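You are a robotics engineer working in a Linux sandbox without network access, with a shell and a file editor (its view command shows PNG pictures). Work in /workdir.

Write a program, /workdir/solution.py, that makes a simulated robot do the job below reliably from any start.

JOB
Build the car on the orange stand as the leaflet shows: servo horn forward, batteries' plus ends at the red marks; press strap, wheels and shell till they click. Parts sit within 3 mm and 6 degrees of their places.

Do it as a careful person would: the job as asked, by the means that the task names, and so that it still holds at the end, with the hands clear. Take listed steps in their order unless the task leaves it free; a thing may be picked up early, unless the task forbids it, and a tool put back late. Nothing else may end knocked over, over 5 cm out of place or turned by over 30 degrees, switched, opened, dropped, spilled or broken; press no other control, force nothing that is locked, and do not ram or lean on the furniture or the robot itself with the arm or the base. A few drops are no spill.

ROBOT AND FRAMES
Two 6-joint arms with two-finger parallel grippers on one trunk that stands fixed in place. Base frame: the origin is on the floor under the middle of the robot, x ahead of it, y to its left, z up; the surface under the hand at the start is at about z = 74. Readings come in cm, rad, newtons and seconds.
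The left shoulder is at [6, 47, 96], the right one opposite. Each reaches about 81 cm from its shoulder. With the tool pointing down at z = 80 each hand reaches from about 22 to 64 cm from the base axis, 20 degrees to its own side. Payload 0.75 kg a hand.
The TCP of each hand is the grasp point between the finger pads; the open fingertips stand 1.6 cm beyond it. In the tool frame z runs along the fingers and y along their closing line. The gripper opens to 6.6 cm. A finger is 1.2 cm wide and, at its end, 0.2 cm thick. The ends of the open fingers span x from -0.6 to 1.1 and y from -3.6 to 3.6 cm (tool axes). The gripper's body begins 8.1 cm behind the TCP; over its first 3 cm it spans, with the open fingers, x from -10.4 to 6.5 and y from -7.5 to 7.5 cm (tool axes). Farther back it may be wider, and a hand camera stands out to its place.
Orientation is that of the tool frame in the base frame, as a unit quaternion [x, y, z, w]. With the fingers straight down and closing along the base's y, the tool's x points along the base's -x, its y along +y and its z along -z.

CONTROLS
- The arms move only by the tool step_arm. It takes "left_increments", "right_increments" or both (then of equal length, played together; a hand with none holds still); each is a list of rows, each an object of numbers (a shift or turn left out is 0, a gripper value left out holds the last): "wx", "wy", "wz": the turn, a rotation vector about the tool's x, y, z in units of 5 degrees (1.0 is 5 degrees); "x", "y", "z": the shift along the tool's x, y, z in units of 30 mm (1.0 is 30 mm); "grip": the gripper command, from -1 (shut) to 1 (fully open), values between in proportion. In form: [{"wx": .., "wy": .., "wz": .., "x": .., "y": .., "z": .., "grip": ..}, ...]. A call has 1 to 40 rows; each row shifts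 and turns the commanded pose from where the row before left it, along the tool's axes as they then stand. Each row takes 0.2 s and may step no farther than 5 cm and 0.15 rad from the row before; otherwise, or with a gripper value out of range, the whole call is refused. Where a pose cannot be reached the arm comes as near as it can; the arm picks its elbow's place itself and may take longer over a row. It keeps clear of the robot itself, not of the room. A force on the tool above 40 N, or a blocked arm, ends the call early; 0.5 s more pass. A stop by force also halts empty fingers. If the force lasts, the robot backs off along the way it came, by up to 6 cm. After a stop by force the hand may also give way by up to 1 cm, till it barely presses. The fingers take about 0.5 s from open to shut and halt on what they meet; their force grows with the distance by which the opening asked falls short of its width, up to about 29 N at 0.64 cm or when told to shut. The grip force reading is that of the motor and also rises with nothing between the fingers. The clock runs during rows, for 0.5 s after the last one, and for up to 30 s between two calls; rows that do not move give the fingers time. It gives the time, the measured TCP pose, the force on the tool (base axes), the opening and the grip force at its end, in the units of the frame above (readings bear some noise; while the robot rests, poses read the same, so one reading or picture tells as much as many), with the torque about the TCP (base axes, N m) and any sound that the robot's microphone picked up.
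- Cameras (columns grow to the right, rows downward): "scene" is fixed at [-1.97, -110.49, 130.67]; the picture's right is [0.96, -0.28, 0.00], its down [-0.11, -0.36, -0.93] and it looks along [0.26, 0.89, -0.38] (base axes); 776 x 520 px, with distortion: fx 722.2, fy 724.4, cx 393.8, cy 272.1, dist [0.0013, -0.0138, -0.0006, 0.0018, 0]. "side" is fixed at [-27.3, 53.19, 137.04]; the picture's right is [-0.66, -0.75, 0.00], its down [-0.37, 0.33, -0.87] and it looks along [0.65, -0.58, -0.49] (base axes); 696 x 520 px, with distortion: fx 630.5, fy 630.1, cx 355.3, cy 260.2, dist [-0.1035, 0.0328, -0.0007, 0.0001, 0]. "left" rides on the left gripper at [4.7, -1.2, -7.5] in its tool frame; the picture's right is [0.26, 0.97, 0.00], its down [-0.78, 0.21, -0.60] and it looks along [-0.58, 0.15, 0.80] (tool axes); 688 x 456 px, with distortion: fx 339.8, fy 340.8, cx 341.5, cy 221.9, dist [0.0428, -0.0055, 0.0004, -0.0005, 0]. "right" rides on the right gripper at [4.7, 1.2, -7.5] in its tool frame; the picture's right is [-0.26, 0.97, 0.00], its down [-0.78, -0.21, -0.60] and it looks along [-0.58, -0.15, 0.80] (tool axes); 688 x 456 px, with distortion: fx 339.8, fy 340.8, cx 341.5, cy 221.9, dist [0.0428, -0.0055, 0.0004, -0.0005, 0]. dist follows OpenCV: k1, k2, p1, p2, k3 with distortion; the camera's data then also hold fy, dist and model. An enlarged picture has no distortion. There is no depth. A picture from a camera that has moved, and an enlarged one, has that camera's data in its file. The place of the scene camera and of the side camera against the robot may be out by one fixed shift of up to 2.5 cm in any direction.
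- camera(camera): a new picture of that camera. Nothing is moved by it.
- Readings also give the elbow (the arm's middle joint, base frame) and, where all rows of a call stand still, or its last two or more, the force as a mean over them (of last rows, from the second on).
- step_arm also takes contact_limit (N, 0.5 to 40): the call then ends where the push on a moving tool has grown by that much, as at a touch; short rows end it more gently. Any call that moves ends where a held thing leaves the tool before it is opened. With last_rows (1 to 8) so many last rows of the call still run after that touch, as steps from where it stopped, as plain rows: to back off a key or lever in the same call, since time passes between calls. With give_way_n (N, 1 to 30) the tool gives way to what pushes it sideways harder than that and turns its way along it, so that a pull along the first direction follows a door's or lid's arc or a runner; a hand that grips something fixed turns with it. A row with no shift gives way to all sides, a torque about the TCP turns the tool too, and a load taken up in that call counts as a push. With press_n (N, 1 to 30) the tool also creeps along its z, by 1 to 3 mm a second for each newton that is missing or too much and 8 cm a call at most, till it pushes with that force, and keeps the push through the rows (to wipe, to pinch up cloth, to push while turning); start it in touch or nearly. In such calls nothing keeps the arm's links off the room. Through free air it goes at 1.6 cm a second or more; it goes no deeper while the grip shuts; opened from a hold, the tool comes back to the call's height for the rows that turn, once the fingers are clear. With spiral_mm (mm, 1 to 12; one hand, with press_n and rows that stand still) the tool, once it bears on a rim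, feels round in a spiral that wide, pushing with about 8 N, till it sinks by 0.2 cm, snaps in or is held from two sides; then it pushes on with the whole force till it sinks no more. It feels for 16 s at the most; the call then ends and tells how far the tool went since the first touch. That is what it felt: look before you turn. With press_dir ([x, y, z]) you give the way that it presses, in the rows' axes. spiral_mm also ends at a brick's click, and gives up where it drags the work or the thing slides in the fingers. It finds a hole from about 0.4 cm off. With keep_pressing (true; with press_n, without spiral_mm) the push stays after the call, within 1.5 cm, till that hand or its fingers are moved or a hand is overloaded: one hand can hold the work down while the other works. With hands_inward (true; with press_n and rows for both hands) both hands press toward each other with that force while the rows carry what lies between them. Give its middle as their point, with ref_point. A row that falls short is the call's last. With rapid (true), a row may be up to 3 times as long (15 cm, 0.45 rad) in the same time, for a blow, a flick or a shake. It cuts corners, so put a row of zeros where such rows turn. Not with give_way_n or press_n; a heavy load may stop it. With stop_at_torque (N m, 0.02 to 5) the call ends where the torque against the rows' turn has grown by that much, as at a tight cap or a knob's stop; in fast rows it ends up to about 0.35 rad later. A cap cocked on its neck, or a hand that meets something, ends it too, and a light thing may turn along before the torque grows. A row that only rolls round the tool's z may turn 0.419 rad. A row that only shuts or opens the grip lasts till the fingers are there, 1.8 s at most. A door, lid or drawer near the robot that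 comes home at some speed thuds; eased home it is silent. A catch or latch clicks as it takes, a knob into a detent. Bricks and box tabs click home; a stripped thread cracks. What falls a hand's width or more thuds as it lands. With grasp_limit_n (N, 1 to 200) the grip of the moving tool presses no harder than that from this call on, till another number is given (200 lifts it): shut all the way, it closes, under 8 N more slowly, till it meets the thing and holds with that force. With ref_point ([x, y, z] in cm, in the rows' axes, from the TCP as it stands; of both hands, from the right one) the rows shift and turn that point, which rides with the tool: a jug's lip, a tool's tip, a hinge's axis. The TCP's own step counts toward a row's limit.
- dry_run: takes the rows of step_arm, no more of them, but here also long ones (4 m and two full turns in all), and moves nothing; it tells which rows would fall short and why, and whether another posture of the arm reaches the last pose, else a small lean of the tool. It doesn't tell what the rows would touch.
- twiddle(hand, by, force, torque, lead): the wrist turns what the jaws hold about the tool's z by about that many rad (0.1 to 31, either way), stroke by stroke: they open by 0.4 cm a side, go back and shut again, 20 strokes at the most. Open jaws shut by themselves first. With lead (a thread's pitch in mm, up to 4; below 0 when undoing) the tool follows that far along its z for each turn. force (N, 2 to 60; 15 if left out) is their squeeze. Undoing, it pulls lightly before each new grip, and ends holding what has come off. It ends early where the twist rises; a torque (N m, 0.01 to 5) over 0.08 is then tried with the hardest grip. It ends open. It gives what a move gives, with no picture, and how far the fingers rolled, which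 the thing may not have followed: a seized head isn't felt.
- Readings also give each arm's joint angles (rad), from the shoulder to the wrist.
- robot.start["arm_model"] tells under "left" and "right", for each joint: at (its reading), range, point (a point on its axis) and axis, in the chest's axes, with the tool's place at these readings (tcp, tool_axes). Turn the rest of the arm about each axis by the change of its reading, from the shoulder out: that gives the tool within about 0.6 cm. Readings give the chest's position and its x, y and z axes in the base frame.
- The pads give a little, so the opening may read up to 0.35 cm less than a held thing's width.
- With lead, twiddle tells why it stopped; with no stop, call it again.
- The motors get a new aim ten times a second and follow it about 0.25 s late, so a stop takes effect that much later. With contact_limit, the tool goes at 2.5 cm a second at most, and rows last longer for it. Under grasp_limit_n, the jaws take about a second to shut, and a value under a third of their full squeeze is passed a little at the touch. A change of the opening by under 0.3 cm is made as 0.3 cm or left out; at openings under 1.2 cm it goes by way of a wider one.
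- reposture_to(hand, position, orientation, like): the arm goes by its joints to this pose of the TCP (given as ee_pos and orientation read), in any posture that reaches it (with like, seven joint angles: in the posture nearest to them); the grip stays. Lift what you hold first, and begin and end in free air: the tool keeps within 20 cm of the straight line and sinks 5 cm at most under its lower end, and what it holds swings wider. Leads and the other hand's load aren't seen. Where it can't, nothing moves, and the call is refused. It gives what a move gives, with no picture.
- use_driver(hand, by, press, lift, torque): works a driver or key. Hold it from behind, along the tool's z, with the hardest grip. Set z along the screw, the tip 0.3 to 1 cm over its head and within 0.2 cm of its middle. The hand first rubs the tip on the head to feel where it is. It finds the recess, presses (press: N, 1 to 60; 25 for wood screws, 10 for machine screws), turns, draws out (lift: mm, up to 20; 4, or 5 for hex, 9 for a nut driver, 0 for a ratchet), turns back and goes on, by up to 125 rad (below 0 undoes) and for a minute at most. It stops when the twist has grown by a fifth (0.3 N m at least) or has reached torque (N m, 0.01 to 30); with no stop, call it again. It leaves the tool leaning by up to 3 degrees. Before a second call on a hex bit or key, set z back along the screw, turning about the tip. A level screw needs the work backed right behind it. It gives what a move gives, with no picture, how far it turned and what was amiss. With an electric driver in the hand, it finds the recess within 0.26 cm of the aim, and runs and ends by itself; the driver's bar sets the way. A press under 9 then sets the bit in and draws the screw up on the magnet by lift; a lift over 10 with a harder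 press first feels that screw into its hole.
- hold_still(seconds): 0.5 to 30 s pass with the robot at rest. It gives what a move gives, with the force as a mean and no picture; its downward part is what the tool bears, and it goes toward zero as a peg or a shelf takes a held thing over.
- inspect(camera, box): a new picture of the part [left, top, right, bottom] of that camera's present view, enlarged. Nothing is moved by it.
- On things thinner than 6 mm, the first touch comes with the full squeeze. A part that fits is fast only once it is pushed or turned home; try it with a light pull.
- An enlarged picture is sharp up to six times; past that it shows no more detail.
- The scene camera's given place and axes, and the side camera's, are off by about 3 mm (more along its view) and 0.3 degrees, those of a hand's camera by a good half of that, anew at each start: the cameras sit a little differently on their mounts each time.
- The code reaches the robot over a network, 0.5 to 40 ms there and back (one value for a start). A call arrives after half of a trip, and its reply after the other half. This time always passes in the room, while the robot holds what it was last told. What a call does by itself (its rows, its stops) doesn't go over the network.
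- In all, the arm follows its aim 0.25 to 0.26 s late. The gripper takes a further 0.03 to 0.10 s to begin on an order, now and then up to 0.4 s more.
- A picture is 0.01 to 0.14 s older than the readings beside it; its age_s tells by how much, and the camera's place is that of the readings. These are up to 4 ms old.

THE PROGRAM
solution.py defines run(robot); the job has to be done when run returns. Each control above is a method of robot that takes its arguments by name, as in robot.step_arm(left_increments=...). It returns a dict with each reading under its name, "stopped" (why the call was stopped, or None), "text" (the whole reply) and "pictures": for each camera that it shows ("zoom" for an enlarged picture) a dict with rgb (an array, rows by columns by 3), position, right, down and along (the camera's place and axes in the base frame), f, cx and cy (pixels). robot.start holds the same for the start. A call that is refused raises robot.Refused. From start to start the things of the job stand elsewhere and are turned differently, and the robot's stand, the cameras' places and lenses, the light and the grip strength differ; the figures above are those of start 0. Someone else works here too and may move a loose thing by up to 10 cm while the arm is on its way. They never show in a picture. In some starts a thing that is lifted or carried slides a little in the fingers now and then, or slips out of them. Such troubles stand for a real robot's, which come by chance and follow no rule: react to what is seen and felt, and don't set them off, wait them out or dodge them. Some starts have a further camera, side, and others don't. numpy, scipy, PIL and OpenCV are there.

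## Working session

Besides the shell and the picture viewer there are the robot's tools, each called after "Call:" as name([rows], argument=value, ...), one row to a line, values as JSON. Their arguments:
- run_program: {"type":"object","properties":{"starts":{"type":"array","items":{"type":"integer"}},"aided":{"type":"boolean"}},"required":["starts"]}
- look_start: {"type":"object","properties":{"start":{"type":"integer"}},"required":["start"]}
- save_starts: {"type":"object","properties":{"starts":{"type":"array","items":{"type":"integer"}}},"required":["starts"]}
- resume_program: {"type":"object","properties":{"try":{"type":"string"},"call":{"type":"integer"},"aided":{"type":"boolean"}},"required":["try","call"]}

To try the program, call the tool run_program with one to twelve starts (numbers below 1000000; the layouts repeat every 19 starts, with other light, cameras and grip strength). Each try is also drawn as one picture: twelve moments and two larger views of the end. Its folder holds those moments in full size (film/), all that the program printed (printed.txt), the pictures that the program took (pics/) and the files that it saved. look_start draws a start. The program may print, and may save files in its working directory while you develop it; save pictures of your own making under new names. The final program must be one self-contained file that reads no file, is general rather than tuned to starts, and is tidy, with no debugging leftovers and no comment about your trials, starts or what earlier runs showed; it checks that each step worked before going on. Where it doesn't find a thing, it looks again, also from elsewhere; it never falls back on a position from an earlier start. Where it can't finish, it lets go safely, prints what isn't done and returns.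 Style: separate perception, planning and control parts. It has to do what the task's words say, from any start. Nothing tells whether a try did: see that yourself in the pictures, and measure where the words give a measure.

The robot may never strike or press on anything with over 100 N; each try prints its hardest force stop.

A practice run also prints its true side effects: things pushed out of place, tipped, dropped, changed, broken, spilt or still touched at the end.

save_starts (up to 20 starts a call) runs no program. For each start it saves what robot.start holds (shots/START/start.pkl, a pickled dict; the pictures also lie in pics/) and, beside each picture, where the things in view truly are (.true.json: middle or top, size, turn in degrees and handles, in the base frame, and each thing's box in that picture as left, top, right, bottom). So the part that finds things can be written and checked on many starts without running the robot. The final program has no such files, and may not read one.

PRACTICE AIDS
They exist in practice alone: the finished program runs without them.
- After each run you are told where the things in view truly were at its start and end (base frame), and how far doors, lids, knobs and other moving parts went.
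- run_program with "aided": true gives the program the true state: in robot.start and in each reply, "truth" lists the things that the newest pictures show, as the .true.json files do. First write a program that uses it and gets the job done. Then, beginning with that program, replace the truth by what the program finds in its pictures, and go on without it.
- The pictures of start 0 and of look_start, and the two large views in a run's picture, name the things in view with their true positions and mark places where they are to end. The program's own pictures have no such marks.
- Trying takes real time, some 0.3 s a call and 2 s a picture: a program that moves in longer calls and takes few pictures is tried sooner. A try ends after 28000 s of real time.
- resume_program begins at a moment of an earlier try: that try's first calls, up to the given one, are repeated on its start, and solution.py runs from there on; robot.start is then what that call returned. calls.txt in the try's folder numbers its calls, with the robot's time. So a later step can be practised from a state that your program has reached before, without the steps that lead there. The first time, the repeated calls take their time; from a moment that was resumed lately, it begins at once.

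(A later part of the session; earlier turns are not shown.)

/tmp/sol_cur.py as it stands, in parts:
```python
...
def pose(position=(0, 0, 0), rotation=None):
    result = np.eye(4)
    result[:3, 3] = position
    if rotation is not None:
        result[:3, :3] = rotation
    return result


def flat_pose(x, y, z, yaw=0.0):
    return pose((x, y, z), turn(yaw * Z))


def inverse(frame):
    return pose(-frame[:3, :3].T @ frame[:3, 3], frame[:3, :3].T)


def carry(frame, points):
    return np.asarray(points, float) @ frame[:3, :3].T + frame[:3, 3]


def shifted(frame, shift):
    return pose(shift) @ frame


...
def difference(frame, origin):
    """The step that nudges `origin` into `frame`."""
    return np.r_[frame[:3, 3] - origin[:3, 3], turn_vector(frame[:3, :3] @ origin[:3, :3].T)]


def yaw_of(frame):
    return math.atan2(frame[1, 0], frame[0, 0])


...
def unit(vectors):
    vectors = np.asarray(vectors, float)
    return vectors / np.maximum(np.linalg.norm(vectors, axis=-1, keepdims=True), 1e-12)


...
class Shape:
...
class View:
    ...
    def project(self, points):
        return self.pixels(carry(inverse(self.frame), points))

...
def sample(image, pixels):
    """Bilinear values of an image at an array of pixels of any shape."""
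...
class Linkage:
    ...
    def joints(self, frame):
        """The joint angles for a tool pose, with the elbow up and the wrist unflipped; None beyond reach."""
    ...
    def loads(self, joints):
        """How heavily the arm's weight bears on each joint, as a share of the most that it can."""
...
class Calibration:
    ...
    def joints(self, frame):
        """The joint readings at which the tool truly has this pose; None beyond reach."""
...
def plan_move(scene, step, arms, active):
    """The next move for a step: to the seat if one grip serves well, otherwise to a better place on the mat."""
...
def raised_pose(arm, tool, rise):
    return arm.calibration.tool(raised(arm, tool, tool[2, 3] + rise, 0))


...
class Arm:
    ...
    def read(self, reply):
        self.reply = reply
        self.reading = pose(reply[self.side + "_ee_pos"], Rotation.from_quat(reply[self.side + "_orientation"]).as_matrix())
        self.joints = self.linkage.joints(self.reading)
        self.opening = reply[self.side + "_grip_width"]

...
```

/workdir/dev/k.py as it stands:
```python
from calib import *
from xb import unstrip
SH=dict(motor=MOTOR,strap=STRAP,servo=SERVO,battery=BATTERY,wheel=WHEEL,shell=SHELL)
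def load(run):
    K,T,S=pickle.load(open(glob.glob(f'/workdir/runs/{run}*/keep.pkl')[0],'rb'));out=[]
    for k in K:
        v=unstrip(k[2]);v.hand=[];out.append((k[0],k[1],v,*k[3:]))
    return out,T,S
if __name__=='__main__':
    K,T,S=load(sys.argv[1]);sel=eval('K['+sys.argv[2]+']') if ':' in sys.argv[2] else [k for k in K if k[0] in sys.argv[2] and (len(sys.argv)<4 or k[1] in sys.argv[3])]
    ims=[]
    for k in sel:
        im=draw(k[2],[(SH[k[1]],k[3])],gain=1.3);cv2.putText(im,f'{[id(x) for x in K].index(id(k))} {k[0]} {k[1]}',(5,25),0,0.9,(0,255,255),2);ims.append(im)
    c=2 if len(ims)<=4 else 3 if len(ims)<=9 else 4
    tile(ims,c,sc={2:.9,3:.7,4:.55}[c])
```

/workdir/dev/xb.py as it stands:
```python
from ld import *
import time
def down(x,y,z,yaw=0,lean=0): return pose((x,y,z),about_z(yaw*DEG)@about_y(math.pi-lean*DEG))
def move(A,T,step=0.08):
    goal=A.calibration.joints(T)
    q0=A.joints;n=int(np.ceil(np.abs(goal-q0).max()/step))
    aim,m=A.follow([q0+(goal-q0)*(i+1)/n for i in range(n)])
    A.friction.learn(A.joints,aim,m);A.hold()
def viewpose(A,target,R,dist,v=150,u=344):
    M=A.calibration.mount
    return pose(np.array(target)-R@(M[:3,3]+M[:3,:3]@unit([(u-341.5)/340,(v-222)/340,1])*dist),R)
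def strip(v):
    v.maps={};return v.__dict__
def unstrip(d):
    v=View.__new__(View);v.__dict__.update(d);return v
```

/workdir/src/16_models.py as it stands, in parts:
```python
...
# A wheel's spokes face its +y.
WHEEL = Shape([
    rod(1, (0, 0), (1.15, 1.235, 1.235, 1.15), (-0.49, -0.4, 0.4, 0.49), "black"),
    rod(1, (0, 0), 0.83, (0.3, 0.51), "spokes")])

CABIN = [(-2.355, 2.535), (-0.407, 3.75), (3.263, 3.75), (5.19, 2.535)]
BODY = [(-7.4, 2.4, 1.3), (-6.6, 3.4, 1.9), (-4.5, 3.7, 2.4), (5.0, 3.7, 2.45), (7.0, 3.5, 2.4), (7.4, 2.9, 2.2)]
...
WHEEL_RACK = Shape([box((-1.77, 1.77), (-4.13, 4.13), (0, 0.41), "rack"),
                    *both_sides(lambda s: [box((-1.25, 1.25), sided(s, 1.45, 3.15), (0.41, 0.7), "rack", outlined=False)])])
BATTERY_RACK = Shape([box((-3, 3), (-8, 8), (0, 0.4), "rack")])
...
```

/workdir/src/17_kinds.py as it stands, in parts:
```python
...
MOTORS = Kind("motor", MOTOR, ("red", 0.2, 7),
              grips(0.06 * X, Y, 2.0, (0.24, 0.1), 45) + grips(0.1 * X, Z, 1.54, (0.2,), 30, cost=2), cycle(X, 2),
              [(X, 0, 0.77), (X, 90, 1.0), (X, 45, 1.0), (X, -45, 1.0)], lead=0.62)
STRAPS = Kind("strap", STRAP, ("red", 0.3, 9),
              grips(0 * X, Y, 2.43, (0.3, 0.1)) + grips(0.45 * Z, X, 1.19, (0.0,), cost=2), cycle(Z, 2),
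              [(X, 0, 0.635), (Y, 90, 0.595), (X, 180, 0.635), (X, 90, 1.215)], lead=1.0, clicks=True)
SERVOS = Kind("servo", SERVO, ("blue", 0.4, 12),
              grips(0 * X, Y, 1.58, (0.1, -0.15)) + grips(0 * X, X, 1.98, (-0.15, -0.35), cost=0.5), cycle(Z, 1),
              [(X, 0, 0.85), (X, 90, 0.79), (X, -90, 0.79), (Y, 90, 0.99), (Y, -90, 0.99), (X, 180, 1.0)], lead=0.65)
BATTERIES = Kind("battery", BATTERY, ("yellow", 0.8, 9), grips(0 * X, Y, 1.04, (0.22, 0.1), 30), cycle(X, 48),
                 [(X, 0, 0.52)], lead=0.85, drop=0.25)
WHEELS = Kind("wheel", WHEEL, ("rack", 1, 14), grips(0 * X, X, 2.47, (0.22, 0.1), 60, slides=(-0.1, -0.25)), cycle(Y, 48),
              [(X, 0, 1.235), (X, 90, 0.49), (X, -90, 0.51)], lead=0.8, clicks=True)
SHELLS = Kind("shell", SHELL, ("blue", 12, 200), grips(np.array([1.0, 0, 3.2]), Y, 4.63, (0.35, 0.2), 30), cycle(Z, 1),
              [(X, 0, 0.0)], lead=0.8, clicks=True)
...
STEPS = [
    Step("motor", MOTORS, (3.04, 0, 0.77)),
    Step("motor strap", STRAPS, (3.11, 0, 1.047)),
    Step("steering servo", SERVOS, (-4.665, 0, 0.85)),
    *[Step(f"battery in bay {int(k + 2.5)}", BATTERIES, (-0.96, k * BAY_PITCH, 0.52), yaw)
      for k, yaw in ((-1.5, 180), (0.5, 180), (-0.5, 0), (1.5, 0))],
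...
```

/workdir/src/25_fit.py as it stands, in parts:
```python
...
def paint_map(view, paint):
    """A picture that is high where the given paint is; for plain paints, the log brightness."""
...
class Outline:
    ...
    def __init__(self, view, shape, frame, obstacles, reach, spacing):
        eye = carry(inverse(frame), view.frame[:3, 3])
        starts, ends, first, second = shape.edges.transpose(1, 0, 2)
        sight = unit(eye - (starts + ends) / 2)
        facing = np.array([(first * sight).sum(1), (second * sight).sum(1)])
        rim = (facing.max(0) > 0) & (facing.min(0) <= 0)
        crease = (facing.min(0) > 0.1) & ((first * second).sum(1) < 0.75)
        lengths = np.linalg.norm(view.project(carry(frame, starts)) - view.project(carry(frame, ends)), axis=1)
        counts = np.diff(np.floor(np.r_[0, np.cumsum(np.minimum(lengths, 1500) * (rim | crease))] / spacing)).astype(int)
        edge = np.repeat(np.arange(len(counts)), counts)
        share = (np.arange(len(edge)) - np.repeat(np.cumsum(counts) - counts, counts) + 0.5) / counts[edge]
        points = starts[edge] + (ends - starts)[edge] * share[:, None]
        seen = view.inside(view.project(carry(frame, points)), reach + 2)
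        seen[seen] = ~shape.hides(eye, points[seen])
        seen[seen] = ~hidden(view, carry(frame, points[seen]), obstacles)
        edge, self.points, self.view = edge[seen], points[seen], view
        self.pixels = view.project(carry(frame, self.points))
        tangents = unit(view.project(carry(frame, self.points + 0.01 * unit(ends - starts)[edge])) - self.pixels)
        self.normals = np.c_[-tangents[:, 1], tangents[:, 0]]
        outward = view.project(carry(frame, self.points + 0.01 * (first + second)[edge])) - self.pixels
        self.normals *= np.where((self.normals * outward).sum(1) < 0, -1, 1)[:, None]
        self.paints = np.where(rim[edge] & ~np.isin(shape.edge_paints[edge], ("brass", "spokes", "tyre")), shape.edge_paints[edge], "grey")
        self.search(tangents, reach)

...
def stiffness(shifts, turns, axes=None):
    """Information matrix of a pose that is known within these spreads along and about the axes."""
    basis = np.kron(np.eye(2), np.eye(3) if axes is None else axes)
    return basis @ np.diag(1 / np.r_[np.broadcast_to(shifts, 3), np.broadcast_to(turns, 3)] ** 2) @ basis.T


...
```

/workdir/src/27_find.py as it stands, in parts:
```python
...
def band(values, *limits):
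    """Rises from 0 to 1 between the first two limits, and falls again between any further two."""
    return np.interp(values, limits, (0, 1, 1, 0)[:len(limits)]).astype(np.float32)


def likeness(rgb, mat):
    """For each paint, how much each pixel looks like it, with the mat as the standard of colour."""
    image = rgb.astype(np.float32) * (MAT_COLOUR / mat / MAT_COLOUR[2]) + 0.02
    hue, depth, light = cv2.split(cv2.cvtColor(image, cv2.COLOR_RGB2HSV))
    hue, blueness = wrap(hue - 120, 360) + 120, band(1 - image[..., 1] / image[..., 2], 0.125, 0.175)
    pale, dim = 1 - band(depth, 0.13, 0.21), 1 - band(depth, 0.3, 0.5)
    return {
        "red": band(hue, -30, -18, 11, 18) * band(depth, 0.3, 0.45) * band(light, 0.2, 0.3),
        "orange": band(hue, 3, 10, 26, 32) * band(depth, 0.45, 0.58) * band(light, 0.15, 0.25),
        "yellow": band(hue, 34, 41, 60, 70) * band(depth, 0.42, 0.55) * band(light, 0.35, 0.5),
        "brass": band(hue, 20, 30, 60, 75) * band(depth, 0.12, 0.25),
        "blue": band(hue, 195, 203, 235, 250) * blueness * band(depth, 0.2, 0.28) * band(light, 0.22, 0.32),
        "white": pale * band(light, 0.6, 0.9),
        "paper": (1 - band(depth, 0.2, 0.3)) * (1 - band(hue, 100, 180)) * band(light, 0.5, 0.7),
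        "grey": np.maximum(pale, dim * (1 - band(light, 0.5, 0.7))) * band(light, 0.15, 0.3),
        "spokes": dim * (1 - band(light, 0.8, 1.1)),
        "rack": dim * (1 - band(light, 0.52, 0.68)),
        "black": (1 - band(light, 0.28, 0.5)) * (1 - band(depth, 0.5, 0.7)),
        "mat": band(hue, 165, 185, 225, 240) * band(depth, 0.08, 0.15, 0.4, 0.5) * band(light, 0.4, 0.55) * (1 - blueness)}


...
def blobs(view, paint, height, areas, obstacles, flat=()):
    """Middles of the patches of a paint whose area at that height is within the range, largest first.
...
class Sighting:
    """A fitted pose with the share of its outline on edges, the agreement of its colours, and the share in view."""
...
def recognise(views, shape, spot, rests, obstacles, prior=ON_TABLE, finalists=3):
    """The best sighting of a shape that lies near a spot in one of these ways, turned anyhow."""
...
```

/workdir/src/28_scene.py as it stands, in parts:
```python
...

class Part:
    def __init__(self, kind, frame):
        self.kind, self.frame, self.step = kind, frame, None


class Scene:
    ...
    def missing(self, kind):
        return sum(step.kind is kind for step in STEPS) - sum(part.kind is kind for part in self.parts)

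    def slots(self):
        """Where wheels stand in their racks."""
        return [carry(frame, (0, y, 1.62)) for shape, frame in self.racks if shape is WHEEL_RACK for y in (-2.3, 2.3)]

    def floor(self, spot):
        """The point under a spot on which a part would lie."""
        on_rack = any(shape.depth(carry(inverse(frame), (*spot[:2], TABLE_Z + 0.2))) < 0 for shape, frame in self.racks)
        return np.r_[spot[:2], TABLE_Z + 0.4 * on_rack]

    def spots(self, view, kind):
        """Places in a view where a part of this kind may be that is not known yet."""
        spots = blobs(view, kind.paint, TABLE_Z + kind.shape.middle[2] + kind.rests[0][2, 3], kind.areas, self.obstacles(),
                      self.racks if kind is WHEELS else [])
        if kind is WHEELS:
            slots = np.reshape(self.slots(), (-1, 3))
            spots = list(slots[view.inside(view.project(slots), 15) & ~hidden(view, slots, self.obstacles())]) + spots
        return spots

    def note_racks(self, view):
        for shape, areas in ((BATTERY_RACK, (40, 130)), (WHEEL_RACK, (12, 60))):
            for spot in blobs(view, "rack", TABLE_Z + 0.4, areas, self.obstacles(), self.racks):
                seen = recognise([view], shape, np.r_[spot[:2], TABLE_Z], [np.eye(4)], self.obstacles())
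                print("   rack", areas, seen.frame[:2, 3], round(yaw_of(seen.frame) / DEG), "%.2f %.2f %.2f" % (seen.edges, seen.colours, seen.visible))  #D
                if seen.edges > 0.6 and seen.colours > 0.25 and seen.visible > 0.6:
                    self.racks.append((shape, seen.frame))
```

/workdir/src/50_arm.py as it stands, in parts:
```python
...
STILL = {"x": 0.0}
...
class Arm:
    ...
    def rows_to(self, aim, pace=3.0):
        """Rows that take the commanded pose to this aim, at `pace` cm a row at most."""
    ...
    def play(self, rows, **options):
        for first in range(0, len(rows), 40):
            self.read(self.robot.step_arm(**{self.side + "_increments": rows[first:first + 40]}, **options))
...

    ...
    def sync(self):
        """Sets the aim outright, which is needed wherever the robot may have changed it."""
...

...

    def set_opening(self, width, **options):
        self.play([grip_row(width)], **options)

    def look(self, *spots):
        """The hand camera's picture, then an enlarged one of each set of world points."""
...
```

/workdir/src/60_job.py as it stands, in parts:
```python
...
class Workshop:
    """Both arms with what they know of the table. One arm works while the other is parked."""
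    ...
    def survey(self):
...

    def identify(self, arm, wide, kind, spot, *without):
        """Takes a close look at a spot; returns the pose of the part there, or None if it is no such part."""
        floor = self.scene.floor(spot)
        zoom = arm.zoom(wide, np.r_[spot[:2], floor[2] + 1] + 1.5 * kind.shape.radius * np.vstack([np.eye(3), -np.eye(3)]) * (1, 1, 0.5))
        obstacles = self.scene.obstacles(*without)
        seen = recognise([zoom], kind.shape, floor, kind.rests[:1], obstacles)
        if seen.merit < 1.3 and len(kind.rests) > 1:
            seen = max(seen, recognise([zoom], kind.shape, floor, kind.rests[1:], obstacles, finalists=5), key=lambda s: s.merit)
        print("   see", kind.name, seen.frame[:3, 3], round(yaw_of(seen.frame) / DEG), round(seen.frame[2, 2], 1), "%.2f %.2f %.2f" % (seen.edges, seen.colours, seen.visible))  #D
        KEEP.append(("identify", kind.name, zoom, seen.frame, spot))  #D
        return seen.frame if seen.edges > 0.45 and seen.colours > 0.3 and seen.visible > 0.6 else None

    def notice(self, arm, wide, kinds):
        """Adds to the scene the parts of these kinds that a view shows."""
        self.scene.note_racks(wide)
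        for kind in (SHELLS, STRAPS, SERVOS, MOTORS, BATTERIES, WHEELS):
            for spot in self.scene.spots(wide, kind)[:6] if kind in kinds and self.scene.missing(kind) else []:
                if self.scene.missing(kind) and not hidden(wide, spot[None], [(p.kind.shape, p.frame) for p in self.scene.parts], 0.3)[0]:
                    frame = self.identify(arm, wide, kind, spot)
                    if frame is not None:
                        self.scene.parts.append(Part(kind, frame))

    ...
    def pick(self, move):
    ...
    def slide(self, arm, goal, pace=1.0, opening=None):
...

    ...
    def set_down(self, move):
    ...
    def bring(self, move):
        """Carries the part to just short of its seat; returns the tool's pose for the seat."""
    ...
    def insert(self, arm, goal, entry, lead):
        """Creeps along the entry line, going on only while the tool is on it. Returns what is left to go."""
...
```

View /workdir/dev/s.png

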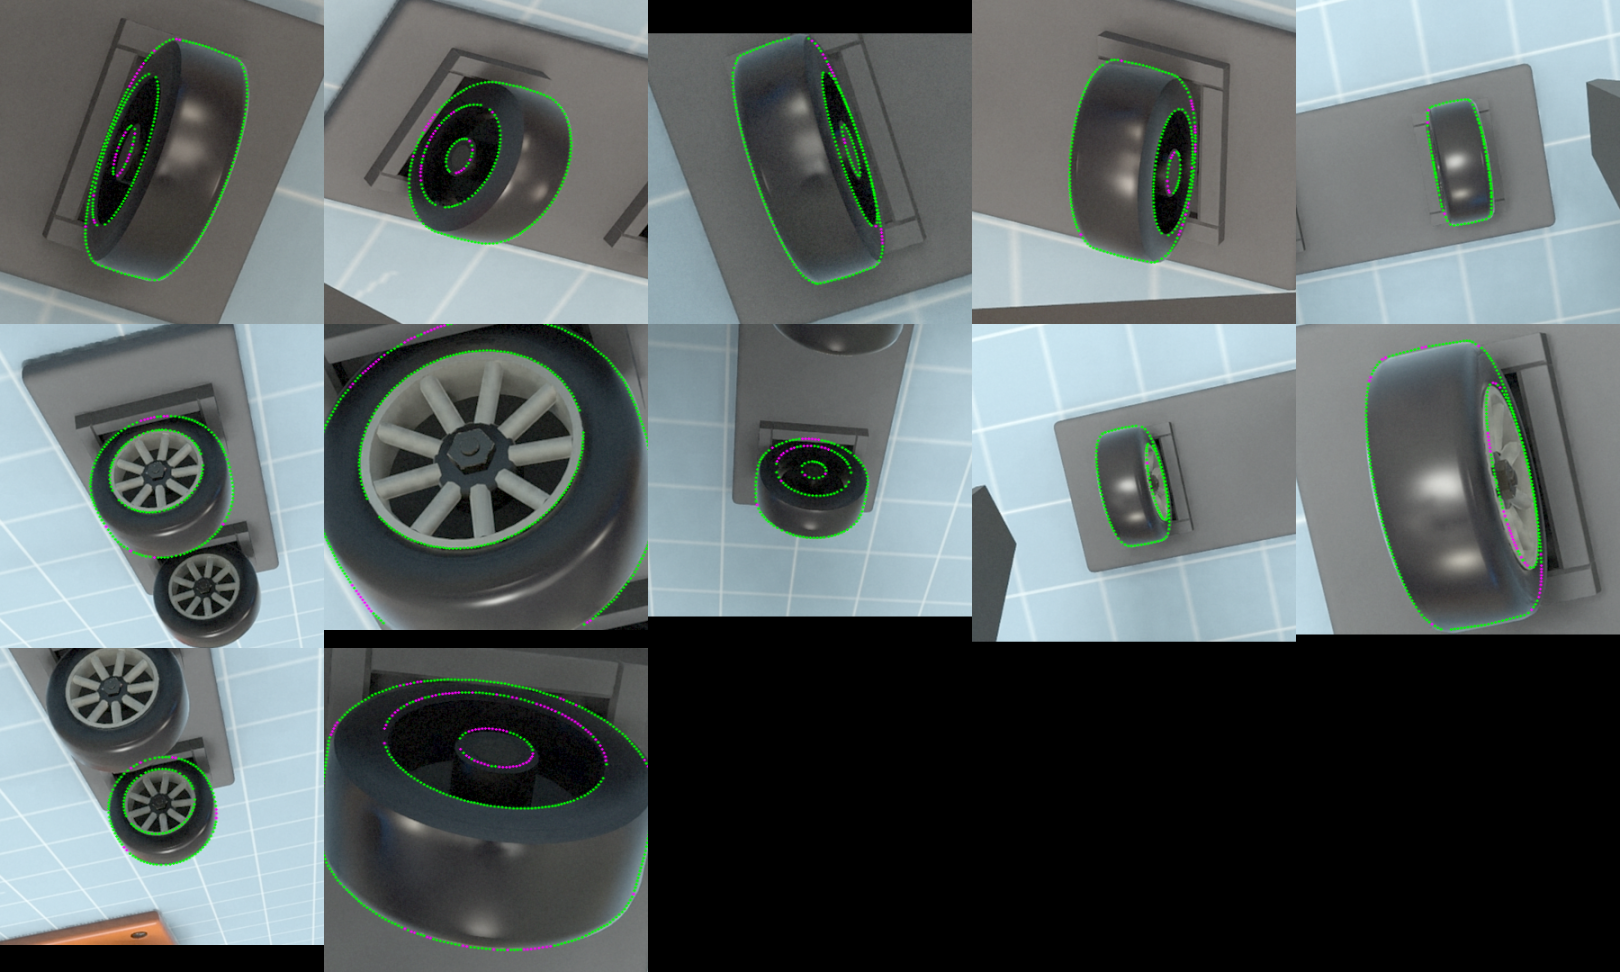

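```bash
cd /workdir/dev; cat > o10.py <<'E'
from k import *
K,T,S0=load('016_start17')
class R:start=pickle.load(open('../shots/17/start.pkl','rb'))
for side in ('right','left'):
    A=Arm(R,side);L=A.linkage;D=[];TAU=[];LO=[]
    for s,rows,opt,rep,aim,tool in T:
        if s!=side:continue
        A.read(rep);q=A.joints;qa=L.joints(aim)
        here=L.tool(q);J=np.array([difference(L.tool(q+st),here) for st in 1e-5*np.eye(6)]).T/1e-5
        w=np.r_[np.array(rep[side+'_force'])/100,rep[side+'_wrist_torque']]
        TAU.append(J.T@w);D.append(qa-q);LO.append(L.loads(q))
    D,TAU,LO=map(np.array,(D,TAU,LO))
    for j in range(6):
        M=np.c_[D[:,j],np.ones(len(D)),LO[:,j]];c=np.linalg.lstsq(M,TAU[:,j],rcond=None)[0]
        print(side,j,c,'rms',(M@c-TAU[:,j]).std().round(3),TAU[:,j].std().round(3),len(D),'centre deg',-c[1:]/c[0]/DEG)
E
python o10.py
```

```text
right 0 [-31.69  -0.19   0.  ] rms 0.468 0.479 44 centre deg [-0.34  0.  ]
right 1 [-50.71  -0.61  -0.27] rms 1.341 1.485 44 centre deg [-0.69 -0.3 ]
right 2 [ 30.5  -22.92  29.46] rms 2.477 2.615 44 centre deg [ 43.05 -55.35]
right 3 [-0.49 -0.03  0.33] rms 0.163 0.175 44 centre deg [-3.97 38.87]
right 4 [-2.13 -0.58 14.4 ] rms 1.694 1.938 44 centre deg [-15.68 387.1 ]
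right 5 [-0.05 -0.01  0.  ] rms 0.025 0.025 44 centre deg [-8.99  0.  ]
left 0 [-34.31   0.03   0.  ] rms 0.2 0.238 14 centre deg [0.04 0.  ]
left 1 [-26.98  -0.63   1.26] rms 1.207 1.275 14 centre deg [-1.34  2.68]
left 2 [-348.39  -19.7    22.02] rms 2.149 2.55 14 centre deg [-3.24  3.62]
left 3 [22.47  0.1  -6.74] rms 0.166 0.168 14 centre deg [-0.25 17.18]
left 4 [132.31  -0.47  46.82] rms 1.607 1.65 14 centre deg [  0.2  -20.27]
left 5 [-1.    0.01  0.  ] rms 0.022 0.023 14 centre deg [0.48 0.  ]
```

```bash
cd /workdir/dev; cat > o10.py <<'E'
from k import *
K,T,S0=load(sys.argv[1])
class R:start=pickle.load(open('../shots/17/start.pkl','rb'))
side='right'
A=Arm(R,side);L=A.linkage;Ms=[];W=[];DD=[]
for s,rows,opt,rep,aim,tool in T:
    if s!=side or opt or len(rows)>5 or len(rows)<4:continue
    A.read(rep);q=A.joints;qa=L.joints(aim)
    here=L.tool(q);J=np.array([difference(L.tool(q+st),here) for st in 1e-5*np.eye(6)]).T/1e-5
    J[:3]/=100
    w=np.r_[np.array(rep[side+'_force']),rep[side+'_wrist_torque']]
    DD.append(np.r_[(qa-q)/DEG,w,J.T@w])
    Ji=np.linalg.inv(J.T);Ms.append(np.c_[-Ji*(qa-q),Ji[:,1:3]*L.loads(q)[1:3]]);W.append(w)
Ms,W=np.array(Ms),np.array(W)
c=np.linalg.lstsq(Ms[:,:3].reshape(-1,8),W[:,:3].ravel(),rcond=None)[0];print(c,(Ms@c-W).std(0),W.std(0))
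print(np.array(DD)[-12:])
E
python o10.py 016_start17
```

```text
[ 260.69   98.42  -80.8  -229.33 -159.07  -93.93   -2.59    1.05] [3.27 5.91 2.65 2.32 1.38 0.55] [ 6.28 10.9   3.68  0.19  0.14  0.06]
[[ -0.06  -0.6   -0.28   0.28   0.06  -0.28  -3.6   -4.6    2.1    0.    -0.06  -0.01   0.06  -0.52   0.87   0.03   1.05   0.01]
 [  0.    -0.48  -0.4    0.12   0.19  -0.19  -2.2   -2.5    2.3   -0.23   0.06  -0.03   0.13  -0.71   0.38  -0.03   0.81  -0.03]
 [ -0.04  -0.7   -0.1    0.04  -0.27  -0.31 -13.5  -20.5    1.1    0.23  -0.26   0.07  -0.79   2.25   6.     0.18   4.47  -0.01]
 [ -0.12  -0.64  -0.33   0.28  -0.1   -0.43  -7.2   -9.2    3.    -0.27   0.13  -0.08   0.07   0.1    2.53   0.19   2.51   0.01]
 [ -0.09  -0.13  -1.05   0.24   0.56  -0.37   2.     4.     4.6   -0.27   0.16  -0.04   0.43  -3.01  -2.38  -0.16  -0.69  -0.03]
 [ -0.09  -0.2   -0.6    0.16   0.06  -0.31  -1.7   -2.9    3.7   -0.28   0.21  -0.06  -0.28  -1.37   0.1   -0.09   0.92  -0.01]
 [ -0.13  -0.48  -0.27   0.21  -0.27  -0.33  -6.7  -11.1    2.4   -0.16   0.1   -0.02  -0.78   0.58   3.02   0.     2.69  -0.02]
 [ -0.12  -0.32  -0.56   0.2   -0.03  -0.22 -10.9  -16.9    2.5   -0.04   0.02   0.    -0.82   1.39   4.83   0.15   3.94  -0.01]
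 [ -0.09  -0.25  -0.44   0.06  -0.15  -0.4   -9.6  -14.8    3.9   -0.19   0.    -0.04  -0.73   0.33   3.82  -0.02   3.55  -0.01]
 [ -0.06  -0.31  -0.32  -0.02  -0.2   -0.11  -3.7   -6.1    5.    -0.32   0.14  -0.09  -0.5   -1.61   0.74  -0.18   1.64   0.01]
 [ -0.1   -0.3   -0.34   0.12  -0.15  -0.41  -3.9   -4.8    4.9   -0.28   0.1   -0.08   0.07  -1.74   0.44  -0.05   1.38   0.01]
 [ -0.09  -0.31  -0.35   0.09  -0.05  -0.33  -2.8   -2.4    5.4   -0.26   0.18  -0.07   0.41  -2.38  -0.42   0.04   0.86   0.  ]]
```

```bash
cd /workdir; python - <<'E'
s=open('src/16_models.py').read()
i=s.index("WHEEL = Shape");j=s.index("CABIN =")
s=s[:i]+'''WHEEL = Shape([
    rod(1, (0, 0), (0.86, 1.17, 1.225, 1.245, 1.225, 1.17, 0.86), (-0.49, -0.425, -0.36, 0, 0.36, 0.425, 0.49), "tyre"),
    rod(1, (0, 0), 0.83, (-0.495, 0.495), "tyre")])

'''+s[j:]
open('src/16_models.py','w').write(s)
s=open('src/25_fit.py').read()
s=s.replace('("brass", "spokes", "tyre")','("brass", "tyre")')
open('src/25_fit.py','w').write(s)
s=open('src/27_find.py').read()
s=s.replace('"spokes": dim * (1 - band(light, 0.8, 1.1)),','"tyre": dim * (1 - band(light, 0.7, 0.95)),')
open('src/27_find.py','w').write(s)
s=open('src/17_kinds.py').read()
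s=s.replace('[(X, 0, 1.235)','[(X, 0, 1.24)').replace('(X, -90, 0.51)','(X, -90, 0.49)').replace('X, 2.47,','X, 2.48,')
open('src/17_kinds.py','w').write(s)
s=open('src/28_scene.py').read()
i=s.index("    def slots(self)");j=s.index("    def floor(")
s=s[:i]+s[j:]
i=s.index("    def spots(self")
s=s[:i]+'''    def spots(self, view, kind):
        """Places in a view where a part of this kind may be that is not known yet."""
        height = TABLE_Z + max(0.9, kind.shape.middle[2] + kind.rests[0][2, 3])
        return blobs(view, kind.paint, height, kind.areas, self.obstacles(), self.racks if kind is WHEELS else [])

    def note_racks(self, view):
        """Finds racks. A wheel is taken to stand in each cradle, spokes outward, until a close look tells more."""
        for shape, areas, count in ((BATTERY_RACK, (40, 130), 1), (WHEEL_RACK, (12, 60), 2)):
            for spot in blobs(view, "rack", TABLE_Z + 0.4, areas, self.obstacles(), self.racks):
                if sum(known is shape for known, _ in self.racks) == count:
                    break
                seen = recognise([view], shape, np.r_[spot[:2], TABLE_Z], [np.eye(4)], self.obstacles())
                print("   rack", areas, seen.frame[:2, 3], round(yaw_of(seen.frame) / DEG), "%.2f %.2f %.2f" % (seen.edges, seen.colours, seen.visible))  #D
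                if seen.edges < 0.75 or seen.colours < 0.25 or seen.visible < 0.55:
                    continue
                outward = seen.frame[:3, 1] @ (seen.frame - self.stand)[:3, 3] > 0
                frame = seen.frame @ flat_pose(0, 0, 0, 0 if outward else math.pi)
                self.racks.append((shape, frame))
                for y in (-2.3, 2.3) if shape is WHEEL_RACK else ():
                    self.parts.append(Part(WHEELS, frame @ pose((0, y, 1.63)), cradled=True))


'''
s=s.replace('''    def __init__(self, kind, frame):
        self.kind, self.frame, self.step = kind, frame, None
''','''    """`step` is set once the part is seated, and `held` is its pose in the hand that carries it."""

    def __init__(self, kind, frame, cradled=False):
        self.kind, self.frame, self.cradled = kind, frame, cradled
        self.step = self.held = None
''')
s=s.replace('''class Part:''','''def spokes_up_front(view, frame):
    """A wheel's pose turned so that its spokes are on the side where the view shows them; its other face is dark."""
    eye = carry(inverse(frame), view.frame[:3, 3])
    if abs(unit(eye)[1]) < 0.15:
        return frame
    angles = np.linspace(0, math.pi, 40)
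    rim = np.c_[np.cos(angles), 0 * angles, np.sin(angles)] * np.sign(eye[2])
    face, wall = (np.percentile(sample(paint_map(view, "grey"), view.project(carry(frame, np.vstack(
        [radius * rim + 0.48 * np.sign(eye[1]) * Y for radius in radii])))), share)
        for radii, share in (((0.6, 0.7, 0.78), 75), ((0.95, 1.05), 50)))
    print("   spokes", round(float(face - wall), 2), round(eye[1], 1))  #D
    return frame if (face - wall > 0.2) == (eye[1] > 0) else frame @ flat_pose(0, 0, 0, math.pi)


class Part:''')
open('src/28_scene.py','w').write(s)

s=open('src/60_job.py').read()
i=s.index("    def identify(");j=s.index("    def notice(")
s=s[:i]+'''    def identify(self, arm, wide, kind, spot, part=None):
        """Takes a close look at a spot; returns the pose of the part there, or None if it is no such part."""
        floor = self.scene.floor(spot)
        zoom = arm.zoom(wide, np.r_[spot[:2], floor[2] + 1] + 1.5 * kind.shape.radius * np.vstack([np.eye(3), -np.eye(3)]) * (1, 1, 0.5))
        obstacles = self.scene.obstacles(part)
        if part is not None and part.cradled:
            seen = Sighting([zoom], kind.shape, part.frame, stiffness((0.1, 0.1, 0.03), 1.5 * DEG), obstacles, 0.2)
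        else:
            seen = recognise([zoom], kind.shape, floor, kind.rests[:1], obstacles)
            if seen.merit < 1.3 and len(kind.rests) > 1:
                seen = max(seen, recognise([zoom], kind.shape, floor, kind.rests[1:], obstacles, finalists=5), key=lambda s: s.merit)
        print("   see", kind.name, seen.frame[:3, 3], round(yaw_of(seen.frame) / DEG), round(seen.frame[2, 2], 1), "%.2f %.2f %.2f" % (seen.edges, seen.colours, seen.visible))  #D
        KEEP.append(("identify", kind.name, zoom, seen.frame, spot))  #D
        if seen.edges < 0.55 or seen.colours < 0.3 or seen.visible < 0.6:
            return None
        return spokes_up_front(zoom, seen.frame) if kind is WHEELS else seen.frame

'''+s[j:]
s=s.replace('''        for kind in (SHELLS, STRAPS, SERVOS, MOTORS, BATTERIES, WHEELS):
''','''        for kind in (SHELLS, STRAPS, SERVOS, MOTORS, BATTERIES) + (WHEELS,) * (len(self.scene.racks) == 3):
''')
open('src/60_job.py','w').write(s)
s=open('src/50_arm.py').read()
s=s.replace('''    def set_opening(''','''    def press(self, direction, force, rows=4, **options):
        """Pushes along a direction of the world, with the friction already taken up, and rests where it got to."""
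        here = self.tool
        step = self.calibration.joints(shifted(here, 0.1 * direction)) - self.calibration.joints(here)
        self.play(self.rows_to(self.friction.aim(self.joints, 0.8 * np.clip(step / (0.02 * DEG), -1, 1))))
        way = unit((self.linkage.tool(self.joints + step) - self.reading)[:3, 3]) @ self.aim[:3, :3]
        try:
            self.play([STILL] * rows, press_n=force, press_dir=way.tolist(), **options)
        finally:
            print("  press", force, options, "moved", difference(self.tool, here) / np.r_[1, 1, 1, DEG, DEG, DEG], self.reply[self.side + "_force"], [l for l in self.reply["text"].split("\\n") if not l.startswith(("left", "right", "chest"))], [(k, v) for k, v in self.reply.items() if not k.startswith(("left", "right", "chest")) and k not in ("t", "text", "pictures", "truth")])  #D
            self.sync()

    def set_opening(''')
open('src/50_arm.py','w').write(s)
E
cat > dev/x1.py <<'E'
from xb import *
import traceback,ld
def dump(W):
    pickle.dump(([(k[0],k[1],{**k[2].__dict__,'maps':{},'hand':[f for s,f in k[2].hand]},*k[3:]) for k in KEEP],TRACE,W.scene.stand),open('keep.pkl','wb'))
def run(robot):
    W=Workshop(robot);t=time.time()
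    try:
        W.survey()
        for step in STEPS:
            for k in range(3):
                m=plan_move(W.scene,step,W.arms,W.active);print('##',step.title,m.arm.side,m.step is not None,m.target[:3,3],round(time.time()-t),'call',len(TRACE))
                try: W.pick(m)
                except Setback as e: print(e);continue
                if m.step is None: W.set_down(m);continue
                a=m.arm;goal,entry=W.bring(m)
                left=W.insert(a,goal,entry,step.kind.lead)
                try:
                    if left>0.1: a.press(-entry,10,spiral_mm=2)
                    if step.kind.clicks: a.press(-entry,25,rows=15)
                except Interrupted as e: print('INT',e)
                print('  left',difference(goal,a.tool)[:3],a.opening)
                a.set_opening(m.grip.width+0.3)
                W.slide(a,raised_pose(a,a.tool,3),opening=None);a.set_opening(6.6)
                m.part.frame=W.scene.stand@step.seat;m.part.step=step
                v=a.look(carry(m.part.frame,1.5*step.kind.shape.corners))
                s=Sighting(v[1:],step.kind.shape,m.part.frame,stiffness(.2,5*DEG),W.scene.obstacles(m.part),.3);print('  seated',difference(s.frame,m.part.frame)/np.r_[1,1,1,DEG,DEG,DEG],round(s.edges,2),round(s.colours,2))
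                KEEP.append(('seat',step.kind.name,v[1],s.frame))
                break
    except Exception: traceback.print_exc(file=sys.stdout)
    dump(W)
    print(('.'*99+'\n')*0,'time',round(time.time()-t),W.active.reply['t'],'missing',[k.name for k in {s.kind for s in STEPS} if W.scene.missing(k)])
E
cd dev; python -c "import x1"
```

```text
(no output)
```

Call:
run_program(starts=[17], aided=true)

```text
start 17: the program ran to its end; ended at 1004 s after 687 calls; force stops 4, the hardest at 40 N; side effects: none; picture: runs/017_start17/film.png
truly, at the start (base frame, cm): club motor middle [24.2, 6.7, 74.8], turned -21.0 degrees; steering servo middle [41.4, 18.4, 74.9], turned 35.0 degrees; race battery middle [43.5, -14.6, 74.9], turned 90.0 degrees; race battery middle [43.5, -18.8, 74.9], turned 90.0 degrees; race battery middle [43.5, -23.0, 74.9], turned 90.0 degrees; race battery middle [43.5, -27.2, 74.9], turned 90.0 degrees; motor strap middle [32.5, 10.1, 74.6], turned 79.0 degrees; race wheel middle [29.5, -14.7, 75.6], turned 0.0 degrees; race wheel middle [29.5, -19.3, 75.6], turned 0.0 degrees; race wheel middle [29.5, 19.3, 75.6], turned -180.0 degrees; race wheel middle [29.5, 14.7, 75.6], turned -180.0 degrees; blue body shell middle [34.9, 35.1, 75.9], turned -122.0 degrees; model car leaflet middle [55.5, -2.4, 88.3], turned -88.0 degrees
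truly, at the end (base frame, cm): club motor middle [42.2, 0.0, 80.0], turned -180.0 degrees; race battery middle [37.8, -2.0, 79.8], turned -89.0 degrees; race battery middle [37.7, -0.6, 79.8], turned 90.0 degrees; race battery middle [37.8, 2.0, 79.8], turned 90.0 degrees; race battery middle [37.7, 0.7, 79.8], turned -90.0 degrees; motor strap middle [41.8, 0.0, 80.4], turned -90.0 degrees; race wheel middle [34.1, -3.0, 80.0], turned 0.0 degrees; race wheel middle [43.5, -3.1, 80.0], turned 1.0 degrees; race wheel middle [34.1, 3.0, 80.0], turned -180.0 degrees; blue body shell middle [38.7, 0.0, 81.1], turned 90.0 degrees; model car leaflet middle [55.5, -2.4, 88.3], turned -88.0 degrees; white paint pot middle [53.8, -47.8, 76.2], turned -87.0 degrees; green paint pot middle [53.0, -53.0, 76.2], turned -85.0 degrees; junior prize cup middle [46.5, -67.5, 78.9], turned -81.0 degrees; red paint pot middle [58.5, -45.5, 76.2], turned -110.0 degrees; yellow paint pot middle [58.0, -54.5, 76.2], turned -70.0 degrees
0.99 1.00
   spokes 1.33 4.1
  grasp [ 0.01  0.04 -0.02] opening 2.37 2.48 33.2
  hold [ 0.   -0.01  0.06] [ 0.02 -1.17  0.  ] 0.82 0.71 0.91
  stand [-0.06 -0.04 -0.01] 0.04 0.76
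  insert left 0.74 [-0.03  0.   -0.05] 42
  press 10 {'spiral_mm': 2} moved [ 0.09 -0.19  0.07  1.27  0.5   0.36] [15.2, -19.6, 4.7] ['t: 941.3', 'stops so far: 4, the hardest at 40 N', 'stopped in row 4 (left hand): the force on the tool passed its limit at 40 N (the readings are from after the stop); the commanded pose is now the measured one'] [('stopped', 'stopped in row 4 (left hand): the force on the tool passed its limit at 40 N (the readings are from after the stop); the commanded pose is now the measured one'), ('stops so far', '4, the hardest at 40 N'), ('stopped in row 4 (left hand)', 'the force on the tool passed its limit at 40 N (the readings are from after the stop); the commanded pose is now the measured one')]
INT stopped in row 4 (left hand): the force on the tool passed its limit at 40 N (the readings are from after the stop); the commanded pose is now the measured one
  left [-0.02 -0.66 -0.09] 2.39
  seated [ 0.02  0.09  0.01  1.37 -0.06  0.32] 0.07 -0.05
## body shell left True [37.32  1.01 79.45] 341 call 543
   see shell [33.47 36.11 73.99] 148 1.0 0.90 0.78 0.64
  grasp [ 0.    0.04 -0.  ] opening 4.45 4.63 31.9
  hold [-0.01  0.01  0.01] [-0.1   0.21  0.19] 0.93 0.70 0.60
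  stand [0. 0. 0.] 0.0 0.0
  insert left -0.07 [0.16 0.08 0.  ] 11
  press 25 {} moved [ 0.03 -0.   -0.25 -0.22 -0.35  0.1 ] [-7.3, 8.3, 28.1] ['t: 1000.0', 'heard: snap', 'stops so far: 4, the hardest at 40 N'] [('stopped', None), ('heard', 'snap'), ('stops so far', '4, the hardest at 40 N')]
  left [0.16 0.06 0.27] 4.89
Traceback (most recent call last):
  File "/workdir/dev/x1.py", line 23, in run
    W.slide(a,raised_pose(a,a.tool,3),opening=None);a.set_opening(6.6)
    ~~~~~~~^^^^^^^^^^^^^^^^^^^^^^^^^^^^^^^^^^^^^^^^
  File "/tmp/sol_cur.py", line 1589, in slide
    arm.follow(path, pace, opening)
    ~~~~~~~~~~^^^^^^^^^^^^^^^^^^^^^
  File "/tmp/sol_cur.py", line 1311, in follow
    self.play(rows + [STILL] * 3 + self.rows_to(self.friction.aim(last, np.zeros(6))))
    ~~~~~~~~~^^^^^^^^^^^^^^^^^^^^^^^^^^^^^^^^^^^^^^^^^^^^^^^^^^^^^^^^^^^^^^^^^^^^^^^^^
  File "/tmp/sol_cur.py", line 1299, in play
    raise Interrupted(self.reply["stopped"])
ld.Interrupted: stopped in row 7 (left hand): the held thing left the tool; the commanded pose is now the measured one
 time 359 1004.4 missing []
```

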